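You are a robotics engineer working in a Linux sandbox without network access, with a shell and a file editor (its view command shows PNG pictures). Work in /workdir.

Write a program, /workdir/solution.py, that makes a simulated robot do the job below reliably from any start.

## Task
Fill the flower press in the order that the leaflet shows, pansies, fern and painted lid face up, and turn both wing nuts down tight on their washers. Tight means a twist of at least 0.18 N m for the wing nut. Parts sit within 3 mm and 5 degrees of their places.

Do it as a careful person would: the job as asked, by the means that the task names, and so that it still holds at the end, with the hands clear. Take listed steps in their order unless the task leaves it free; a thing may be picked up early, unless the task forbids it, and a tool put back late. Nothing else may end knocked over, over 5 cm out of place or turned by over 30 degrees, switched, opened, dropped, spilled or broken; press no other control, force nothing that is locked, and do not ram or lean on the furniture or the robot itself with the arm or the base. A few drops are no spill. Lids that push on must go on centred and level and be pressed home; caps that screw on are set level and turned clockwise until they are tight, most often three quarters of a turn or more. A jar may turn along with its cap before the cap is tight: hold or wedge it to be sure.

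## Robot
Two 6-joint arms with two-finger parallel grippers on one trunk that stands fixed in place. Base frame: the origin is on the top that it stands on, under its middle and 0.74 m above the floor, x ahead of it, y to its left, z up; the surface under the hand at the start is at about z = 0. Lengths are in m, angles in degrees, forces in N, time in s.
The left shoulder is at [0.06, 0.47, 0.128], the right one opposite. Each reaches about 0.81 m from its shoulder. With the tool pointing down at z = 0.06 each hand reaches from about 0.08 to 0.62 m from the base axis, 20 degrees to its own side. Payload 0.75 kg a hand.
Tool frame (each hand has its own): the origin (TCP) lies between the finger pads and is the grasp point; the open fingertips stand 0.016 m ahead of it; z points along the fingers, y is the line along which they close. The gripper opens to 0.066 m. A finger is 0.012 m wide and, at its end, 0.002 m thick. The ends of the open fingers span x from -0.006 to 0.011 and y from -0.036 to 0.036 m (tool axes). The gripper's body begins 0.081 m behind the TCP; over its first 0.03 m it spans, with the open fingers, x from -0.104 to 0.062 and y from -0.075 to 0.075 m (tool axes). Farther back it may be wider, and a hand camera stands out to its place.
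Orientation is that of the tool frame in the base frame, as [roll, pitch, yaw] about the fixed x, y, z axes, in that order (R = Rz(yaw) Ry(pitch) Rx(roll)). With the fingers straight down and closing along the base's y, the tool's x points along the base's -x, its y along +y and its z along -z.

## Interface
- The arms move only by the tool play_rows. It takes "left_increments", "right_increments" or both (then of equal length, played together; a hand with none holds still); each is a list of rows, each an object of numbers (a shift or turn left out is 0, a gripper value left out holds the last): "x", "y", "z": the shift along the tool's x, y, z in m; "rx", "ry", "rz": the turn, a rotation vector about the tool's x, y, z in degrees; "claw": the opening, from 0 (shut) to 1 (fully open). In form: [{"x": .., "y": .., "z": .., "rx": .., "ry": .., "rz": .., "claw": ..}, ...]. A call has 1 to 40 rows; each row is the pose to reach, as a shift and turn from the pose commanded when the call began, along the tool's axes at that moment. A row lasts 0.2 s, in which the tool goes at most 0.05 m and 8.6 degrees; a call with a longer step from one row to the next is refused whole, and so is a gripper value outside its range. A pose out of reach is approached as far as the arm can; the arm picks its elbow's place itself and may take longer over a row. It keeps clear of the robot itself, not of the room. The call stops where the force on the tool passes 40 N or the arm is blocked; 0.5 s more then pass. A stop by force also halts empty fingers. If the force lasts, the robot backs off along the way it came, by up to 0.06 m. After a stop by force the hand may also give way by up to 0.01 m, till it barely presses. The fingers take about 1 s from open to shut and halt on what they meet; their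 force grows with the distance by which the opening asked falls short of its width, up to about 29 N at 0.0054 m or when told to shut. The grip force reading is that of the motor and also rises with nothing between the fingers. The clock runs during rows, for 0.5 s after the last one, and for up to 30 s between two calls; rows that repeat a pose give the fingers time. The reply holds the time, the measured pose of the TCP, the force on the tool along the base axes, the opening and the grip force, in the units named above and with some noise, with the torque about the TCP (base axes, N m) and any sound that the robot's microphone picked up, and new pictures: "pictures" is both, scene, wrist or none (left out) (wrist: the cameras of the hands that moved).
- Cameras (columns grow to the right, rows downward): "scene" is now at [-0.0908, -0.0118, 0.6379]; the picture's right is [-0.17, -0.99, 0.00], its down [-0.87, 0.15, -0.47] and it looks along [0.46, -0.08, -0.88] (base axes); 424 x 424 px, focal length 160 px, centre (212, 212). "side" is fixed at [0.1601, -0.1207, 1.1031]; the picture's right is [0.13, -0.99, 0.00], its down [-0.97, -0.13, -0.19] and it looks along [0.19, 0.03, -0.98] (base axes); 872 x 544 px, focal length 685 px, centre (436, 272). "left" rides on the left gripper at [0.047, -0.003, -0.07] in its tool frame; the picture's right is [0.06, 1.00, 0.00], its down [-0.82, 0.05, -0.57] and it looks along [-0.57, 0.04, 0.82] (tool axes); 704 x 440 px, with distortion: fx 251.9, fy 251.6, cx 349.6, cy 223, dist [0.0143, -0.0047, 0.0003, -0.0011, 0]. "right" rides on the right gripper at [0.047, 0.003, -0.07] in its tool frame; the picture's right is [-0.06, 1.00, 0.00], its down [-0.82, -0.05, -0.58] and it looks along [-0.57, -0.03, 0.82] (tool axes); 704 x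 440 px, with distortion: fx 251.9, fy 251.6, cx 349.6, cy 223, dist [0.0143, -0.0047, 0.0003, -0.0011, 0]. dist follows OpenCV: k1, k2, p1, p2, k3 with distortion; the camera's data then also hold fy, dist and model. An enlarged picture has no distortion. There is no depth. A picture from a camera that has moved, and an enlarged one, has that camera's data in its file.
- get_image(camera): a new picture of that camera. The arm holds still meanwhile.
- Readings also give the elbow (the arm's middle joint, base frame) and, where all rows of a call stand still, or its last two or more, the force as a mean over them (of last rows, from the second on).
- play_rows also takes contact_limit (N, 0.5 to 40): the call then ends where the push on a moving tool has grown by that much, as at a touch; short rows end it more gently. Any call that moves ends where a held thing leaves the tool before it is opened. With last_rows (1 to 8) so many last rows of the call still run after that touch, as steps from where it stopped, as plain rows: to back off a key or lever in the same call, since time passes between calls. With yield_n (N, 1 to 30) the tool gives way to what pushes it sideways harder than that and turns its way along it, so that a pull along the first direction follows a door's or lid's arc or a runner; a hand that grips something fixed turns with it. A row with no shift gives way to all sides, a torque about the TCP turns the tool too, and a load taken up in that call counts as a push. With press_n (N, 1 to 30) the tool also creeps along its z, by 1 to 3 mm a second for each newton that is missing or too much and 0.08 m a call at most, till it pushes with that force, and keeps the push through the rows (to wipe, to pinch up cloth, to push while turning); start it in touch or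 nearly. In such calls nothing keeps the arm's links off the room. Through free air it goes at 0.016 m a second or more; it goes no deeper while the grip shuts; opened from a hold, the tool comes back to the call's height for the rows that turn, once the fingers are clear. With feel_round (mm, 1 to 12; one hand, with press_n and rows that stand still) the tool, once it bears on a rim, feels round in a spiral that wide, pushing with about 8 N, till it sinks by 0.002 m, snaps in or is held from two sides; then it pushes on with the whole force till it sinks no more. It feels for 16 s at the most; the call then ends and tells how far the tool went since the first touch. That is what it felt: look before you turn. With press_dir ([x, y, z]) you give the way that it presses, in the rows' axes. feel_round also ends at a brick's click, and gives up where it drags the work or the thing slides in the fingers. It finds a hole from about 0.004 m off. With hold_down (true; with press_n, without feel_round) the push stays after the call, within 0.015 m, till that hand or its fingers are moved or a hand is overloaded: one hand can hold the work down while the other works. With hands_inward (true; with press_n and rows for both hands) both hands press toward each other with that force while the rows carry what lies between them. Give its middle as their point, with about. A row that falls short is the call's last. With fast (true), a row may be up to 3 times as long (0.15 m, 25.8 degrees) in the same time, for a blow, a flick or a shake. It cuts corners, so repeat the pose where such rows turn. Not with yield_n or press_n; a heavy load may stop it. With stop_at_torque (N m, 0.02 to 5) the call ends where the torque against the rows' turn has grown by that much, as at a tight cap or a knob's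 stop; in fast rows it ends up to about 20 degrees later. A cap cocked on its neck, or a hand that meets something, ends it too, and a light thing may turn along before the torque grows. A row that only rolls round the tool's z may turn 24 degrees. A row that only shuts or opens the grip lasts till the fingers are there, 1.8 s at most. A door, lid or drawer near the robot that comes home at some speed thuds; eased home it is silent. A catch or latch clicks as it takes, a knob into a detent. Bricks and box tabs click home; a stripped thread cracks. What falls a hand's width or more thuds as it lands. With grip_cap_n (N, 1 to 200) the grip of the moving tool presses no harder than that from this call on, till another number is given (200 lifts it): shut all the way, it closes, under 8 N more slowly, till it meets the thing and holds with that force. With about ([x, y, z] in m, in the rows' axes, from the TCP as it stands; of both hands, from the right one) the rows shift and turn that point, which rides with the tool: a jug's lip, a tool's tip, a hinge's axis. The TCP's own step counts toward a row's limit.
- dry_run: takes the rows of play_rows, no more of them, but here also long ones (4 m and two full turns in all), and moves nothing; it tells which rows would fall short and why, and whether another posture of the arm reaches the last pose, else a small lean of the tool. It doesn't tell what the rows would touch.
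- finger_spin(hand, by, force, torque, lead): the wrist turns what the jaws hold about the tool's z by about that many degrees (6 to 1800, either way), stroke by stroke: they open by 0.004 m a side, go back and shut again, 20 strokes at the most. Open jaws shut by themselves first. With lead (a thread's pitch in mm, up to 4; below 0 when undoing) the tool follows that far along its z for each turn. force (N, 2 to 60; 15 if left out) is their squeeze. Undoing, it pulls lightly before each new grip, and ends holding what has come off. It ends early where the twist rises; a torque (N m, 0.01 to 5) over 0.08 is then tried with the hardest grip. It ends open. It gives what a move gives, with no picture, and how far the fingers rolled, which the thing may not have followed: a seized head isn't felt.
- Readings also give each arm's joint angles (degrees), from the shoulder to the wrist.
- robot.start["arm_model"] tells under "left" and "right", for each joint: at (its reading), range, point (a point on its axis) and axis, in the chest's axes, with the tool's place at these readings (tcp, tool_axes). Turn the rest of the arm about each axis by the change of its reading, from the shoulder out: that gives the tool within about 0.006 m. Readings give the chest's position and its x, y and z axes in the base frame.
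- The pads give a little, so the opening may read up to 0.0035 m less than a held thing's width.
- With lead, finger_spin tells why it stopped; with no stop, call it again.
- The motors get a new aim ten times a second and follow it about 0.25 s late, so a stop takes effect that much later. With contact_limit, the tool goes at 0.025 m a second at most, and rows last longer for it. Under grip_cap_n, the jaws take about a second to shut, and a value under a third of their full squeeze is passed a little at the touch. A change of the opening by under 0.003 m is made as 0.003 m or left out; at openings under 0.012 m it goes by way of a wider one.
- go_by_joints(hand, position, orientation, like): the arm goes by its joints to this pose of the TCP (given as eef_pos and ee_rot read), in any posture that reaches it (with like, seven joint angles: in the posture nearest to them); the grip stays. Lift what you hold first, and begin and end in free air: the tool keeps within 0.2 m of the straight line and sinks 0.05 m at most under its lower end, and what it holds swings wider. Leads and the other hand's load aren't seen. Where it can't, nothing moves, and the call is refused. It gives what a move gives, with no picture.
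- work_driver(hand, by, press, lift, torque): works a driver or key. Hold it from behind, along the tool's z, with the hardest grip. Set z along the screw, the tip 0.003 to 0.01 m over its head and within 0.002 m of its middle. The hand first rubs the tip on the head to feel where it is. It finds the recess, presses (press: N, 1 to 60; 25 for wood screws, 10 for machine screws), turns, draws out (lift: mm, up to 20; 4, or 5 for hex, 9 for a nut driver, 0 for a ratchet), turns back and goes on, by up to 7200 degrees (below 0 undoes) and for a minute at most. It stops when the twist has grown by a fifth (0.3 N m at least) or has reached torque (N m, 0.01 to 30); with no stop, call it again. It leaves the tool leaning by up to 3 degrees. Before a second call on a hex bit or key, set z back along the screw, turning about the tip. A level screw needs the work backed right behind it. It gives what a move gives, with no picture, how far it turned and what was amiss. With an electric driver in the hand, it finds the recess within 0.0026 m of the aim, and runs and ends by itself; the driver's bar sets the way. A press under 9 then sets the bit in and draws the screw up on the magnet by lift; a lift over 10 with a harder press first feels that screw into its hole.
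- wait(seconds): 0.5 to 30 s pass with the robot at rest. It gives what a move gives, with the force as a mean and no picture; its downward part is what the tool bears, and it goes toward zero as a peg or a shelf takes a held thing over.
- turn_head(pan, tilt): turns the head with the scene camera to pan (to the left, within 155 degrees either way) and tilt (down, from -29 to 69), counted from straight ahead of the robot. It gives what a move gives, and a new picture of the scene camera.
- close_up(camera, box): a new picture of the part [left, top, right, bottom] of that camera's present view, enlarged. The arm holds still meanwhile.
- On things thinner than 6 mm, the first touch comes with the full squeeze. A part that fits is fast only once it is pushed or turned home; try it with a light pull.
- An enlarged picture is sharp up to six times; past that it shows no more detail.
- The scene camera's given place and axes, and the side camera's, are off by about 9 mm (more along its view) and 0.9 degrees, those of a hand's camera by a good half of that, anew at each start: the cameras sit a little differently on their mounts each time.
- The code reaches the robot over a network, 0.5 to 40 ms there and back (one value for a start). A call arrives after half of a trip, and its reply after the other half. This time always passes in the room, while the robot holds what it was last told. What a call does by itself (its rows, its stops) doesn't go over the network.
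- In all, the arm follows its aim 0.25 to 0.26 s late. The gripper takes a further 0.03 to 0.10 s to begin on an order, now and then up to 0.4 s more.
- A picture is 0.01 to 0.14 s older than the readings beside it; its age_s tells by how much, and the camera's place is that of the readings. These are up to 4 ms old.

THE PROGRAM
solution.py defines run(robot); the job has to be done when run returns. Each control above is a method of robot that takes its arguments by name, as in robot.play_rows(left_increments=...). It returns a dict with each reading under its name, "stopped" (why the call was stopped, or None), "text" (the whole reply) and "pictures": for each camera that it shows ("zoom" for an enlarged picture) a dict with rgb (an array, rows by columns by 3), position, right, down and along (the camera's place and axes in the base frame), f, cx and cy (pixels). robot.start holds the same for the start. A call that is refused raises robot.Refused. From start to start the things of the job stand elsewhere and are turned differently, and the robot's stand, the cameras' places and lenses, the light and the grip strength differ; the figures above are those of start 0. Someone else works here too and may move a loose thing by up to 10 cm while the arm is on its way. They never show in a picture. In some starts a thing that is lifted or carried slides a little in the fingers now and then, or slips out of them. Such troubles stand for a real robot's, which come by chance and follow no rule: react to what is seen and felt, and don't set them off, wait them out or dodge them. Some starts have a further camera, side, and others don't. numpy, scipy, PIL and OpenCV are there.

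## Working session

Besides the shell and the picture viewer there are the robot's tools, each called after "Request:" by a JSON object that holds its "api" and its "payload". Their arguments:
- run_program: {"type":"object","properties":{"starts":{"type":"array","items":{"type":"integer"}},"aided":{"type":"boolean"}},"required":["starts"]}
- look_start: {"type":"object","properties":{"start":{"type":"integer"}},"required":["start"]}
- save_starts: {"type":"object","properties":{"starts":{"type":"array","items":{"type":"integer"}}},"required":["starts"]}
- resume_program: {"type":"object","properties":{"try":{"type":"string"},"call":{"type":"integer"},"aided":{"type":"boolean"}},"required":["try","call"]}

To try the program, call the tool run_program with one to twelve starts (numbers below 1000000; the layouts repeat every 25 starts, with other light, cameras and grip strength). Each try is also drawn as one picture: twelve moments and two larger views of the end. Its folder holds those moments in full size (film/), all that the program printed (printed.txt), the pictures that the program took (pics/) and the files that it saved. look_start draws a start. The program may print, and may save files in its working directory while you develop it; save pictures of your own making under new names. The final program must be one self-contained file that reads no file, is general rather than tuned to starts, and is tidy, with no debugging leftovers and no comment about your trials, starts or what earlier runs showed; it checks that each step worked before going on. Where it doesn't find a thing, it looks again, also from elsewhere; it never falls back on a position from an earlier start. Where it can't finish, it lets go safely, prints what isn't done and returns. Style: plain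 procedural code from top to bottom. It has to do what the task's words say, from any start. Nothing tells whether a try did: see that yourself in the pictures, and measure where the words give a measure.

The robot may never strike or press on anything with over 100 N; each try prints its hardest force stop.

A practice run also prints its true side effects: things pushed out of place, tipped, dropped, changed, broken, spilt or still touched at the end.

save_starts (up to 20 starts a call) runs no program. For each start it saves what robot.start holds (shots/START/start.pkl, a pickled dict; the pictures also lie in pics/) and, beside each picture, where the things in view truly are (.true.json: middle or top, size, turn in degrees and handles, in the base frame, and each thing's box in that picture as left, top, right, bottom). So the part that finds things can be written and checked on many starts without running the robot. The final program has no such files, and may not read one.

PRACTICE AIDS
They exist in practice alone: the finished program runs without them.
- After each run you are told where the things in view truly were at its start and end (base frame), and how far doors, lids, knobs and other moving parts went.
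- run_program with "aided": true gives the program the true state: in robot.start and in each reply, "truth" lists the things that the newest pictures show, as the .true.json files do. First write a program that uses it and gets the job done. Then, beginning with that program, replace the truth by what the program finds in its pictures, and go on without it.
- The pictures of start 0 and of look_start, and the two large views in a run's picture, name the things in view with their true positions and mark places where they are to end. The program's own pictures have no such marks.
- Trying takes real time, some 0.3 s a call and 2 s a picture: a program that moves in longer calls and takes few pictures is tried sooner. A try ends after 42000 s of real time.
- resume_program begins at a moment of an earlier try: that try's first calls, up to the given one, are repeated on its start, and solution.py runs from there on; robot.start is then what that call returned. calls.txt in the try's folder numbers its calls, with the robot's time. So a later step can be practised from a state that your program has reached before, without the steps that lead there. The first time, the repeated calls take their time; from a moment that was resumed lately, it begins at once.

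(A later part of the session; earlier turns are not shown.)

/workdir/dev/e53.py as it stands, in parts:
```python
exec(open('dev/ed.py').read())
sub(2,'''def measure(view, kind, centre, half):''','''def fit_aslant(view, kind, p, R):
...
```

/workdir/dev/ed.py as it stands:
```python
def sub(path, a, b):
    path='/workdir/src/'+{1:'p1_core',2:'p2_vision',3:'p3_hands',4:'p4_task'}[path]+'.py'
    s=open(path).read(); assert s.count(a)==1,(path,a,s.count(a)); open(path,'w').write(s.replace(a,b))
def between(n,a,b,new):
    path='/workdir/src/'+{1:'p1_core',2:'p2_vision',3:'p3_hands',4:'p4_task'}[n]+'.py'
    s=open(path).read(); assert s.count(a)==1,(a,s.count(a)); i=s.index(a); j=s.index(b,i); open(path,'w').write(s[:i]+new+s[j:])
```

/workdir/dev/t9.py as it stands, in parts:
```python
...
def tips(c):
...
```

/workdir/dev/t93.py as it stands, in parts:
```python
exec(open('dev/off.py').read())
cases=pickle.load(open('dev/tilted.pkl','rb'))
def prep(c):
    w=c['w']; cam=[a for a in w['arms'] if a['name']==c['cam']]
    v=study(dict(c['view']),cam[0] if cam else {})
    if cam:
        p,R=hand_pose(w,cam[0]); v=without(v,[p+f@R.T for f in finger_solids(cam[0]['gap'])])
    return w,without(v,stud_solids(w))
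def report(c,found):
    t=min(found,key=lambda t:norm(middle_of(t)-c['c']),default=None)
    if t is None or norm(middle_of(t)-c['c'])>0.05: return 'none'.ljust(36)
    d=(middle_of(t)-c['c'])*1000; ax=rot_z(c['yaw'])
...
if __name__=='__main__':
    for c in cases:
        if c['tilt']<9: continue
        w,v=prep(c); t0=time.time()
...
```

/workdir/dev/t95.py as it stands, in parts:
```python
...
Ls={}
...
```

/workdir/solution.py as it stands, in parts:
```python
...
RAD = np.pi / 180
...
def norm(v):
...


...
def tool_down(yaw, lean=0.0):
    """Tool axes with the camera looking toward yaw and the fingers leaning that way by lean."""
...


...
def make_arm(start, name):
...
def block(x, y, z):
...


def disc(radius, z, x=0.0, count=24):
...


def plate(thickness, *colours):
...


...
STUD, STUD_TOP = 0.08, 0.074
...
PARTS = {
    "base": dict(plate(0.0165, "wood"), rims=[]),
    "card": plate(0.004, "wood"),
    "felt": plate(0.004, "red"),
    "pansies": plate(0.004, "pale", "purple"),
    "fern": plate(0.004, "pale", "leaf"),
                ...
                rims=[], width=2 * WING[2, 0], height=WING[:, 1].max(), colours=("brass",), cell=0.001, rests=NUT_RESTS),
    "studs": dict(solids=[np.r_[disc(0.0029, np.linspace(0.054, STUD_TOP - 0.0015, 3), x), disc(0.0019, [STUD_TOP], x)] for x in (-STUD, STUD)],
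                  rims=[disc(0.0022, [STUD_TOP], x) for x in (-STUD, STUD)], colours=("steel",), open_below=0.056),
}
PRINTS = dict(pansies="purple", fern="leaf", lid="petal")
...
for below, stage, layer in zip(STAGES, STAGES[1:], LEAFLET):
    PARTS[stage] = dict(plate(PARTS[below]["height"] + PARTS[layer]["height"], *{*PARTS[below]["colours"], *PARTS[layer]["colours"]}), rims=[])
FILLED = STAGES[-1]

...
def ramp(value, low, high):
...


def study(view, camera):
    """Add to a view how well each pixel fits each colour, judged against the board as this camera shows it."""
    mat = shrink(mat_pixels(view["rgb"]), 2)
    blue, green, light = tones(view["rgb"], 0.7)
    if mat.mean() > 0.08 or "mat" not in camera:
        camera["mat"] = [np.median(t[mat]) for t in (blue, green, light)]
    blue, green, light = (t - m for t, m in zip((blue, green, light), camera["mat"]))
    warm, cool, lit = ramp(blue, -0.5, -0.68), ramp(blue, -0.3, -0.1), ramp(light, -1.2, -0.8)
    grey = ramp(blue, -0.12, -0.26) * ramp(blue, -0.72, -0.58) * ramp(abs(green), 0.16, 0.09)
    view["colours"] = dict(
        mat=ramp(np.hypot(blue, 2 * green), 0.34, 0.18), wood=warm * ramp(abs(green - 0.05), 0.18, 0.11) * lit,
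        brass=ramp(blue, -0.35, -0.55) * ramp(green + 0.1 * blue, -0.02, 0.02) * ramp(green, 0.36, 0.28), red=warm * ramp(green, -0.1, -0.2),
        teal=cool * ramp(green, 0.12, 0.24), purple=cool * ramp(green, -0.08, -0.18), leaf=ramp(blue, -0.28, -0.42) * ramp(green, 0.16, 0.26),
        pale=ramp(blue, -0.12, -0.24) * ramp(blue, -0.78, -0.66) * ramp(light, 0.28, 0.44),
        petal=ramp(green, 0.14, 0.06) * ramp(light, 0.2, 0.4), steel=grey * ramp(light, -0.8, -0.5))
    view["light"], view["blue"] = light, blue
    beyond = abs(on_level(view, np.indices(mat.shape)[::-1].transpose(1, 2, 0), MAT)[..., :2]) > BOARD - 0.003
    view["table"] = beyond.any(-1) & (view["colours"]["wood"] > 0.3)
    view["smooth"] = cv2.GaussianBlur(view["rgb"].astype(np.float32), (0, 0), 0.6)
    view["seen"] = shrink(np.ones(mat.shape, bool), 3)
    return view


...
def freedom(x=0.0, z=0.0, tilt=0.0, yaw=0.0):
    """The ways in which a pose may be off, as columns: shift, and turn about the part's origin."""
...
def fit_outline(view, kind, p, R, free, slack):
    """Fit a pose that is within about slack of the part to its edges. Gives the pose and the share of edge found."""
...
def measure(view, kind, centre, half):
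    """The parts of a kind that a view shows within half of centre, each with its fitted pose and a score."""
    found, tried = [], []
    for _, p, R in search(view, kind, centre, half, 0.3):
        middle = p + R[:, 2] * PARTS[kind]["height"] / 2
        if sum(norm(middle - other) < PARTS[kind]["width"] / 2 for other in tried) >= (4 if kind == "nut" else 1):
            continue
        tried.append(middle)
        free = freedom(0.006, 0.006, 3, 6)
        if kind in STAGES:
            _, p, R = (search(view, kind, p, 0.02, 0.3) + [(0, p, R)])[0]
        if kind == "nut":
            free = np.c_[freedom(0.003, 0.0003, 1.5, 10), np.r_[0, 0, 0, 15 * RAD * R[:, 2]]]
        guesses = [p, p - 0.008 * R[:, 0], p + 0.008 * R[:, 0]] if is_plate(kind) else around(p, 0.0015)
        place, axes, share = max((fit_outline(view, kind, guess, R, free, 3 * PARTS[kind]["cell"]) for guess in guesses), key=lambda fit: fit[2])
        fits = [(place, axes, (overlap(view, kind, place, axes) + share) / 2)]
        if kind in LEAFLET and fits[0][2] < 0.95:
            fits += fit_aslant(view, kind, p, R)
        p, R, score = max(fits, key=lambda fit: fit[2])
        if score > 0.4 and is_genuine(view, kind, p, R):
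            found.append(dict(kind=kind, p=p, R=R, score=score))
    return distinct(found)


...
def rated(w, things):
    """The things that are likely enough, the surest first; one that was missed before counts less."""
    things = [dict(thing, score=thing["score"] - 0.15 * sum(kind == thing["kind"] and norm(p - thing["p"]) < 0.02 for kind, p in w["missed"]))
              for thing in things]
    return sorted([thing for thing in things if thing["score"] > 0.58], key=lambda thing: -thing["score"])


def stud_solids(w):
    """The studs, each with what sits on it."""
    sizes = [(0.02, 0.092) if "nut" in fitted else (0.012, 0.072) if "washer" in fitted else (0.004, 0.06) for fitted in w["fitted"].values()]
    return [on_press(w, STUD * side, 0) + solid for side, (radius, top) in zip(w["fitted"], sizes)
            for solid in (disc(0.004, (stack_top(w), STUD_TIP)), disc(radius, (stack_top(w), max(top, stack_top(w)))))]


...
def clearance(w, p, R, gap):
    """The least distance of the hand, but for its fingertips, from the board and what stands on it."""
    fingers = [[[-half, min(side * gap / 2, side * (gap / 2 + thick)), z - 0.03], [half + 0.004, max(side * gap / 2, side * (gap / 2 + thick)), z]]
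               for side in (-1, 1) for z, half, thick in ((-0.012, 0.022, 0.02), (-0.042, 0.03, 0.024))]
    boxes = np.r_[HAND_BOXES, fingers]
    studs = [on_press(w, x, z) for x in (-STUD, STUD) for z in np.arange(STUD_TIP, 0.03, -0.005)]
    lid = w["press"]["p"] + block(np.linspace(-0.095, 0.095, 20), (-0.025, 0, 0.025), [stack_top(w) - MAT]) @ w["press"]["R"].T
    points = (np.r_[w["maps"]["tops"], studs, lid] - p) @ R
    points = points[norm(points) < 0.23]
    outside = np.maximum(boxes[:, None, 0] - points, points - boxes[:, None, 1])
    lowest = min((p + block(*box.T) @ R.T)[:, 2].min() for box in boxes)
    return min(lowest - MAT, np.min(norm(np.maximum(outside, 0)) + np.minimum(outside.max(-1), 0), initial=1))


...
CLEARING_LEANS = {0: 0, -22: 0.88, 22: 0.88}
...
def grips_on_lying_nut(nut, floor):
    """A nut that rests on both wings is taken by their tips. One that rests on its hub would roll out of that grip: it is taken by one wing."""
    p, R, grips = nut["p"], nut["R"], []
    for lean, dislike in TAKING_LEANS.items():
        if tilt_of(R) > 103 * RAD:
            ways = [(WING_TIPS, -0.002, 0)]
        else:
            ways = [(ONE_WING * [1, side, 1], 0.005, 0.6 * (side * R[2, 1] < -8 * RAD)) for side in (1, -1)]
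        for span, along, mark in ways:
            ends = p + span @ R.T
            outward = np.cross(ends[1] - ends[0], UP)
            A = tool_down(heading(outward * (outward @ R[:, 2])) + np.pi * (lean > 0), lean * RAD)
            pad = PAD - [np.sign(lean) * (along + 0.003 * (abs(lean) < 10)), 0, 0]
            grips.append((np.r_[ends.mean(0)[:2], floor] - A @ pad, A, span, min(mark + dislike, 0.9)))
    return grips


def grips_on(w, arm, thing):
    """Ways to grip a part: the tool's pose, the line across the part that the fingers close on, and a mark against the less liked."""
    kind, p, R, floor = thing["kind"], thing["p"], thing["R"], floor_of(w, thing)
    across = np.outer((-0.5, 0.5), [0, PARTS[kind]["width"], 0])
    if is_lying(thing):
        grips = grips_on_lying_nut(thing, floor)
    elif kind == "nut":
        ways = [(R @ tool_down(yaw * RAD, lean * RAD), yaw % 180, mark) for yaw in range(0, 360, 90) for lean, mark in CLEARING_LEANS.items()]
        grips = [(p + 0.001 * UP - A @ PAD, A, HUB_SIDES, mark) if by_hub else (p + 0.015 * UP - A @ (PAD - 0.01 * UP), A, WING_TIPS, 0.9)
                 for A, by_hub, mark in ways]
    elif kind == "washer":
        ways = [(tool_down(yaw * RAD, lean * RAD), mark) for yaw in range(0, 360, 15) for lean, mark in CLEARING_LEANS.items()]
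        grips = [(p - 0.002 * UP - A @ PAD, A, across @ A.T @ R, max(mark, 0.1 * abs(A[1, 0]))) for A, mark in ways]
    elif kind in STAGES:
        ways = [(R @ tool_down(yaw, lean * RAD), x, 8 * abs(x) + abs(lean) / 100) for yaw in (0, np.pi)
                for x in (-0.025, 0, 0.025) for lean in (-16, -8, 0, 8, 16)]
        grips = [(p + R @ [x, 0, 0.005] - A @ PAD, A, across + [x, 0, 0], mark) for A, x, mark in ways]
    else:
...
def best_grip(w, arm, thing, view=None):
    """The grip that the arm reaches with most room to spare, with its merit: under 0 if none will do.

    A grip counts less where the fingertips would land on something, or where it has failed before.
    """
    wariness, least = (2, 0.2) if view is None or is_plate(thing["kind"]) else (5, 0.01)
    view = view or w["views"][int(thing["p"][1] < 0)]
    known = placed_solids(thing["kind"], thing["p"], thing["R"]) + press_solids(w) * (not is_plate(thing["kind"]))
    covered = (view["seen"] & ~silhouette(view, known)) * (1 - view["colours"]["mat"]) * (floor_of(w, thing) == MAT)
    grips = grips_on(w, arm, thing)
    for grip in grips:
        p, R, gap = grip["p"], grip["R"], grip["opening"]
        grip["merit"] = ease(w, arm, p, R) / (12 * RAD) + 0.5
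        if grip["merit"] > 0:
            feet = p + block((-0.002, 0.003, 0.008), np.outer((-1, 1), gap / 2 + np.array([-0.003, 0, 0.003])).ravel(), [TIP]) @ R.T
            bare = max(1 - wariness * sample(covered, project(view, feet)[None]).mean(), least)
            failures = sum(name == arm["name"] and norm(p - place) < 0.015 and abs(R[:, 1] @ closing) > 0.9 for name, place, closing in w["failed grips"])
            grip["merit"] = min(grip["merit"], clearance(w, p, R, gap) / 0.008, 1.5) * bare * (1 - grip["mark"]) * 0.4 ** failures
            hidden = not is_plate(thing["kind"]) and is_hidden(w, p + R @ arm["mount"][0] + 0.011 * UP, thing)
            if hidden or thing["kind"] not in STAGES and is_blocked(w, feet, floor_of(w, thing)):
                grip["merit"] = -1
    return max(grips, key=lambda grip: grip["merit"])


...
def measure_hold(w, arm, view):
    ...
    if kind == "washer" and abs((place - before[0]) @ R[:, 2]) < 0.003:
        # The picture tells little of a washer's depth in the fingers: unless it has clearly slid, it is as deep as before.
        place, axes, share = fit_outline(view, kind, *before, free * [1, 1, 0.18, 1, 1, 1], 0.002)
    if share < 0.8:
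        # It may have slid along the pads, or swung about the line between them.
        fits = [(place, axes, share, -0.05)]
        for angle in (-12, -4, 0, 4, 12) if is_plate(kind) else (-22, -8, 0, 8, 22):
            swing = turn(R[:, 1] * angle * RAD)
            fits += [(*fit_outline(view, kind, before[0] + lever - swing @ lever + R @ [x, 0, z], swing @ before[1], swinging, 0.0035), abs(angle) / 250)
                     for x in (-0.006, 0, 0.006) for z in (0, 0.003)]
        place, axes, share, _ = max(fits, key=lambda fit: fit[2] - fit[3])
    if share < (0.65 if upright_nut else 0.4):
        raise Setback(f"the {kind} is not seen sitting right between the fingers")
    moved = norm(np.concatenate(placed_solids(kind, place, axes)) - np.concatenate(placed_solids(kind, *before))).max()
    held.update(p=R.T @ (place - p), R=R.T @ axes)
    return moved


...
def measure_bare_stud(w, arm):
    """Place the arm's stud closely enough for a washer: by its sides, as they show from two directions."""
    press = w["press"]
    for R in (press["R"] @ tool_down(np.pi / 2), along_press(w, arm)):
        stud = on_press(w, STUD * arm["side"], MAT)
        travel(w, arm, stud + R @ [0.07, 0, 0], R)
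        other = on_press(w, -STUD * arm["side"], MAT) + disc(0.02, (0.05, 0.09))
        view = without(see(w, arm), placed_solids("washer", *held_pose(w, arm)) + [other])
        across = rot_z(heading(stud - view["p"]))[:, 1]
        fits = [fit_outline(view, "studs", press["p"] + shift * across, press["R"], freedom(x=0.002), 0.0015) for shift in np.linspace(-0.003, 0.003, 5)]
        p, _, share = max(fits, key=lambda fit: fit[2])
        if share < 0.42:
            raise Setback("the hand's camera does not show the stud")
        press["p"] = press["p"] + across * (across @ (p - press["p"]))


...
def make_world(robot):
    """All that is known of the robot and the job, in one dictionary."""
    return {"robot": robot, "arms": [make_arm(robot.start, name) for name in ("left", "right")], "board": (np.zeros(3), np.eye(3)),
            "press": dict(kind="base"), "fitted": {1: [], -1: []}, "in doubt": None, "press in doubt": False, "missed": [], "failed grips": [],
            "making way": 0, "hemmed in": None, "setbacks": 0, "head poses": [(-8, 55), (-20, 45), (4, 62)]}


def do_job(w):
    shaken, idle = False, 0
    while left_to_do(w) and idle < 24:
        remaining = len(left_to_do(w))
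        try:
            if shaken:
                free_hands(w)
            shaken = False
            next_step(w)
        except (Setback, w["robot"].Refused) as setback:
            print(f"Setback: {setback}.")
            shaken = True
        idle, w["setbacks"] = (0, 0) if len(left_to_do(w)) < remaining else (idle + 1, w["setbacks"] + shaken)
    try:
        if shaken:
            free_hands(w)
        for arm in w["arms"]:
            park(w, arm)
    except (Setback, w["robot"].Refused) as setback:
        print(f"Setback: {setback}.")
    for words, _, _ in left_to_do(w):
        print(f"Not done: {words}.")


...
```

```bash
cd /workdir; cat > dev/e54.py <<'EOF'
exec(open('dev/ed.py').read())
sub(2,'''    "studs": dict(solids=[np.r_[disc(0.0029, np.linspace(0.054, STUD_TOP - 0.0015, 3), x), disc(0.0019, [STUD_TOP], x)] for x in (-STUD, STUD)],
''','''    "studs": dict(solids=[np.r_[disc(0.0029, np.linspace(0.054, STUD_TOP - 0.0015, 3), x), disc(0.0019, [STUD_TOP], x)]
                          for x in (-STUD, STUD)],
''')
sub(2,'''    PARTS[stage] = dict(plate(PARTS[below]["height"] + PARTS[layer]["height"], *{*PARTS[below]["colours"], *PARTS[layer]["colours"]}), rims=[])
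''','''    PARTS[stage] = dict(plate(PARTS[below]["height"] + PARTS[layer]["height"]), rims=[],
                        colours={*PARTS[below]["colours"], *PARTS[layer]["colours"]})
''')
between(2,'''        mat=ramp(np.hypot(blue, 2 * green)''','''    view["light"], view["blue"]''','''        mat=ramp(np.hypot(blue, 2 * green), 0.34, 0.18),
        wood=warm * ramp(abs(green - 0.05), 0.18, 0.11) * lit,
        brass=ramp(blue, -0.35, -0.55) * ramp(green + 0.1 * blue, -0.02, 0.02) * ramp(green, 0.36, 0.28),
        red=warm * ramp(green, -0.1, -0.2),
        teal=cool * ramp(green, 0.12, 0.24),
        purple=cool * ramp(green, -0.08, -0.18),
        leaf=ramp(blue, -0.28, -0.42) * ramp(green, 0.16, 0.26),
        pale=ramp(blue, -0.12, -0.24) * ramp(blue, -0.78, -0.66) * ramp(light, 0.28, 0.44),
        petal=ramp(green, 0.14, 0.06) * ramp(light, 0.2, 0.4),
        steel=grey * ramp(light, -0.8, -0.5))
''')
sub(2,'''        place, axes, share = max((fit_outline(view, kind, guess, R, free, 3 * PARTS[kind]["cell"]) for guess in guesses), key=lambda fit: fit[2])
''','''        slack = 3 * PARTS[kind]["cell"]
        place, axes, share = max((fit_outline(view, kind, guess, R, free, slack) for guess in guesses), key=lambda fit: fit[2])
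''')
between(3,'''    things = [dict(thing, score=thing["score"] - 0.15''','''    return sorted([thing for thing in things if''','''    misses = [sum(kind == thing["kind"] and norm(p - thing["p"]) < 0.02 for kind, p in w["missed"]) for thing in things]
    things = [dict(thing, score=thing["score"] - 0.15 * count) for thing, count in zip(things, misses)]
''')
sub(3,'''    sizes = [(0.02, 0.092) if "nut" in fitted else (0.012, 0.072) if "washer" in fitted else (0.004, 0.06) for fitted in w["fitted"].values()]
''','''    sizes = [(0.02, 0.092) if "nut" in fitted else (0.012, 0.072) if "washer" in fitted else (0.004, 0.06)
             for fitted in w["fitted"].values()]
''')
sub(3,'''    fingers = [[[-half, min(side * gap / 2, side * (gap / 2 + thick)), z - 0.03], [half + 0.004, max(side * gap / 2, side * (gap / 2 + thick)), z]]
''','''    fingers = [np.sort([[-half, side * gap / 2, z - 0.03], [half + 0.004, side * (gap / 2 + thick), z]], axis=0)
''')
sub(3,'''"""A nut that rests on both wings is taken by their tips. One that rests on its hub would roll out of that grip: it is taken by one wing."""''',
'''"""A nut that rests on both wings is taken by their tips. One on its hub would roll out of that grip: it is taken by one wing."""''')
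sub(3,'''        ways = [(R @ tool_down(yaw * RAD, lean * RAD), yaw % 180, mark) for yaw in range(0, 360, 90) for lean, mark in CLEARING_LEANS.items()]
''','''        ways = [(R @ tool_down(yaw * RAD, lean * RAD), yaw % 180, mark)
                for yaw in range(0, 360, 90) for lean, mark in CLEARING_LEANS.items()]
''')
sub(3,'''abs(R[:, 1] @ closing) > 0.9 for name, place, closing in w["failed grips"])''','''abs(R[:, 1] @ closing) > 0.9
                           for name, place, closing in w["failed grips"])''')
between(3,'''            fits += [(*fit_outline(view, kind, before[0] + lever''','''        place, axes, share, _ = max(fits''','''            guesses = before[0] + lever - swing @ lever + block((-0.006, 0, 0.006), [0], (0, 0.003)) @ R.T
            fits += [(*fit_outline(view, kind, guess, swing @ before[1], swinging, 0.0035), abs(angle) / 250) for guess in guesses]
''')
sub(4,'''        fits = [fit_outline(view, "studs", press["p"] + shift * across, press["R"], freedom(x=0.002), 0.0015) for shift in np.linspace(-0.003, 0.003, 5)]
''','''        guesses = press["p"] + np.outer(np.linspace(-0.003, 0.003, 5), across)
        fits = [fit_outline(view, "studs", guess, press["R"], freedom(x=0.002), 0.0015) for guess in guesses]
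''')
between(4,'''    return {"robot": robot, "arms"''','''def do_job''','''    return {"robot": robot, "arms": [make_arm(robot.start, name) for name in ("left", "right")],
            "board": (np.zeros(3), np.eye(3)), "head poses": [(-8, 55), (-20, 45), (4, 62)],
            "press": dict(kind="base"), "fitted": {1: [], -1: []}, "making way": 0, "hemmed in": None,
            "in doubt": None, "press in doubt": False, "missed": [], "failed grips": [], "setbacks": 0}


''')
EOF
python3 dev/e54.py; python3 dev/final.py; python3 -m py_compile solution.py; python3 dev/t95.py | head -8; cp -r src dev/src_054; cp solution.py dev/final_054.py
```

```text
1878 lines; longest 140 ; over 140: 0
blank runs 0
218 458 z felt T22 0.92 t23 al  -2 ac   2 z   2 y  1 0.5s n 1/1 1s apart 56 merits 0.06 -0.01
220 232 z pans T12 0.86 t14 al   5 ac  -6 z  10 y  1 0.5s n 1/1 2s apart 81 merits -0.80 1.25
220 249 r pans T12 0.92 t12 al   0 ac   0 z  -1 y -0 0.4s 
220 254 r pans T12 0.89 t12 al   0 ac   1 z  -1 y -0 0.6s 
220 325 z felt T14 0.93 t16 al   2 ac  -1 z   2 y  1 0.4s n 2/2 1s apart 80 merits -0.80 0.49
220 462 l felt T14 0.94 t14 al   1 ac   0 z  -1 y  0 0.4s 
220 467 l felt T14 0.93 t14 al   1 ac  -0 z  -1 y  0 0.6s 
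222 410 z card T 9 0.45 t11 al -22 ac   5 z  -5 y -1 0.7s n 1/2 2s apart 57 merits 0.30 0.10
```

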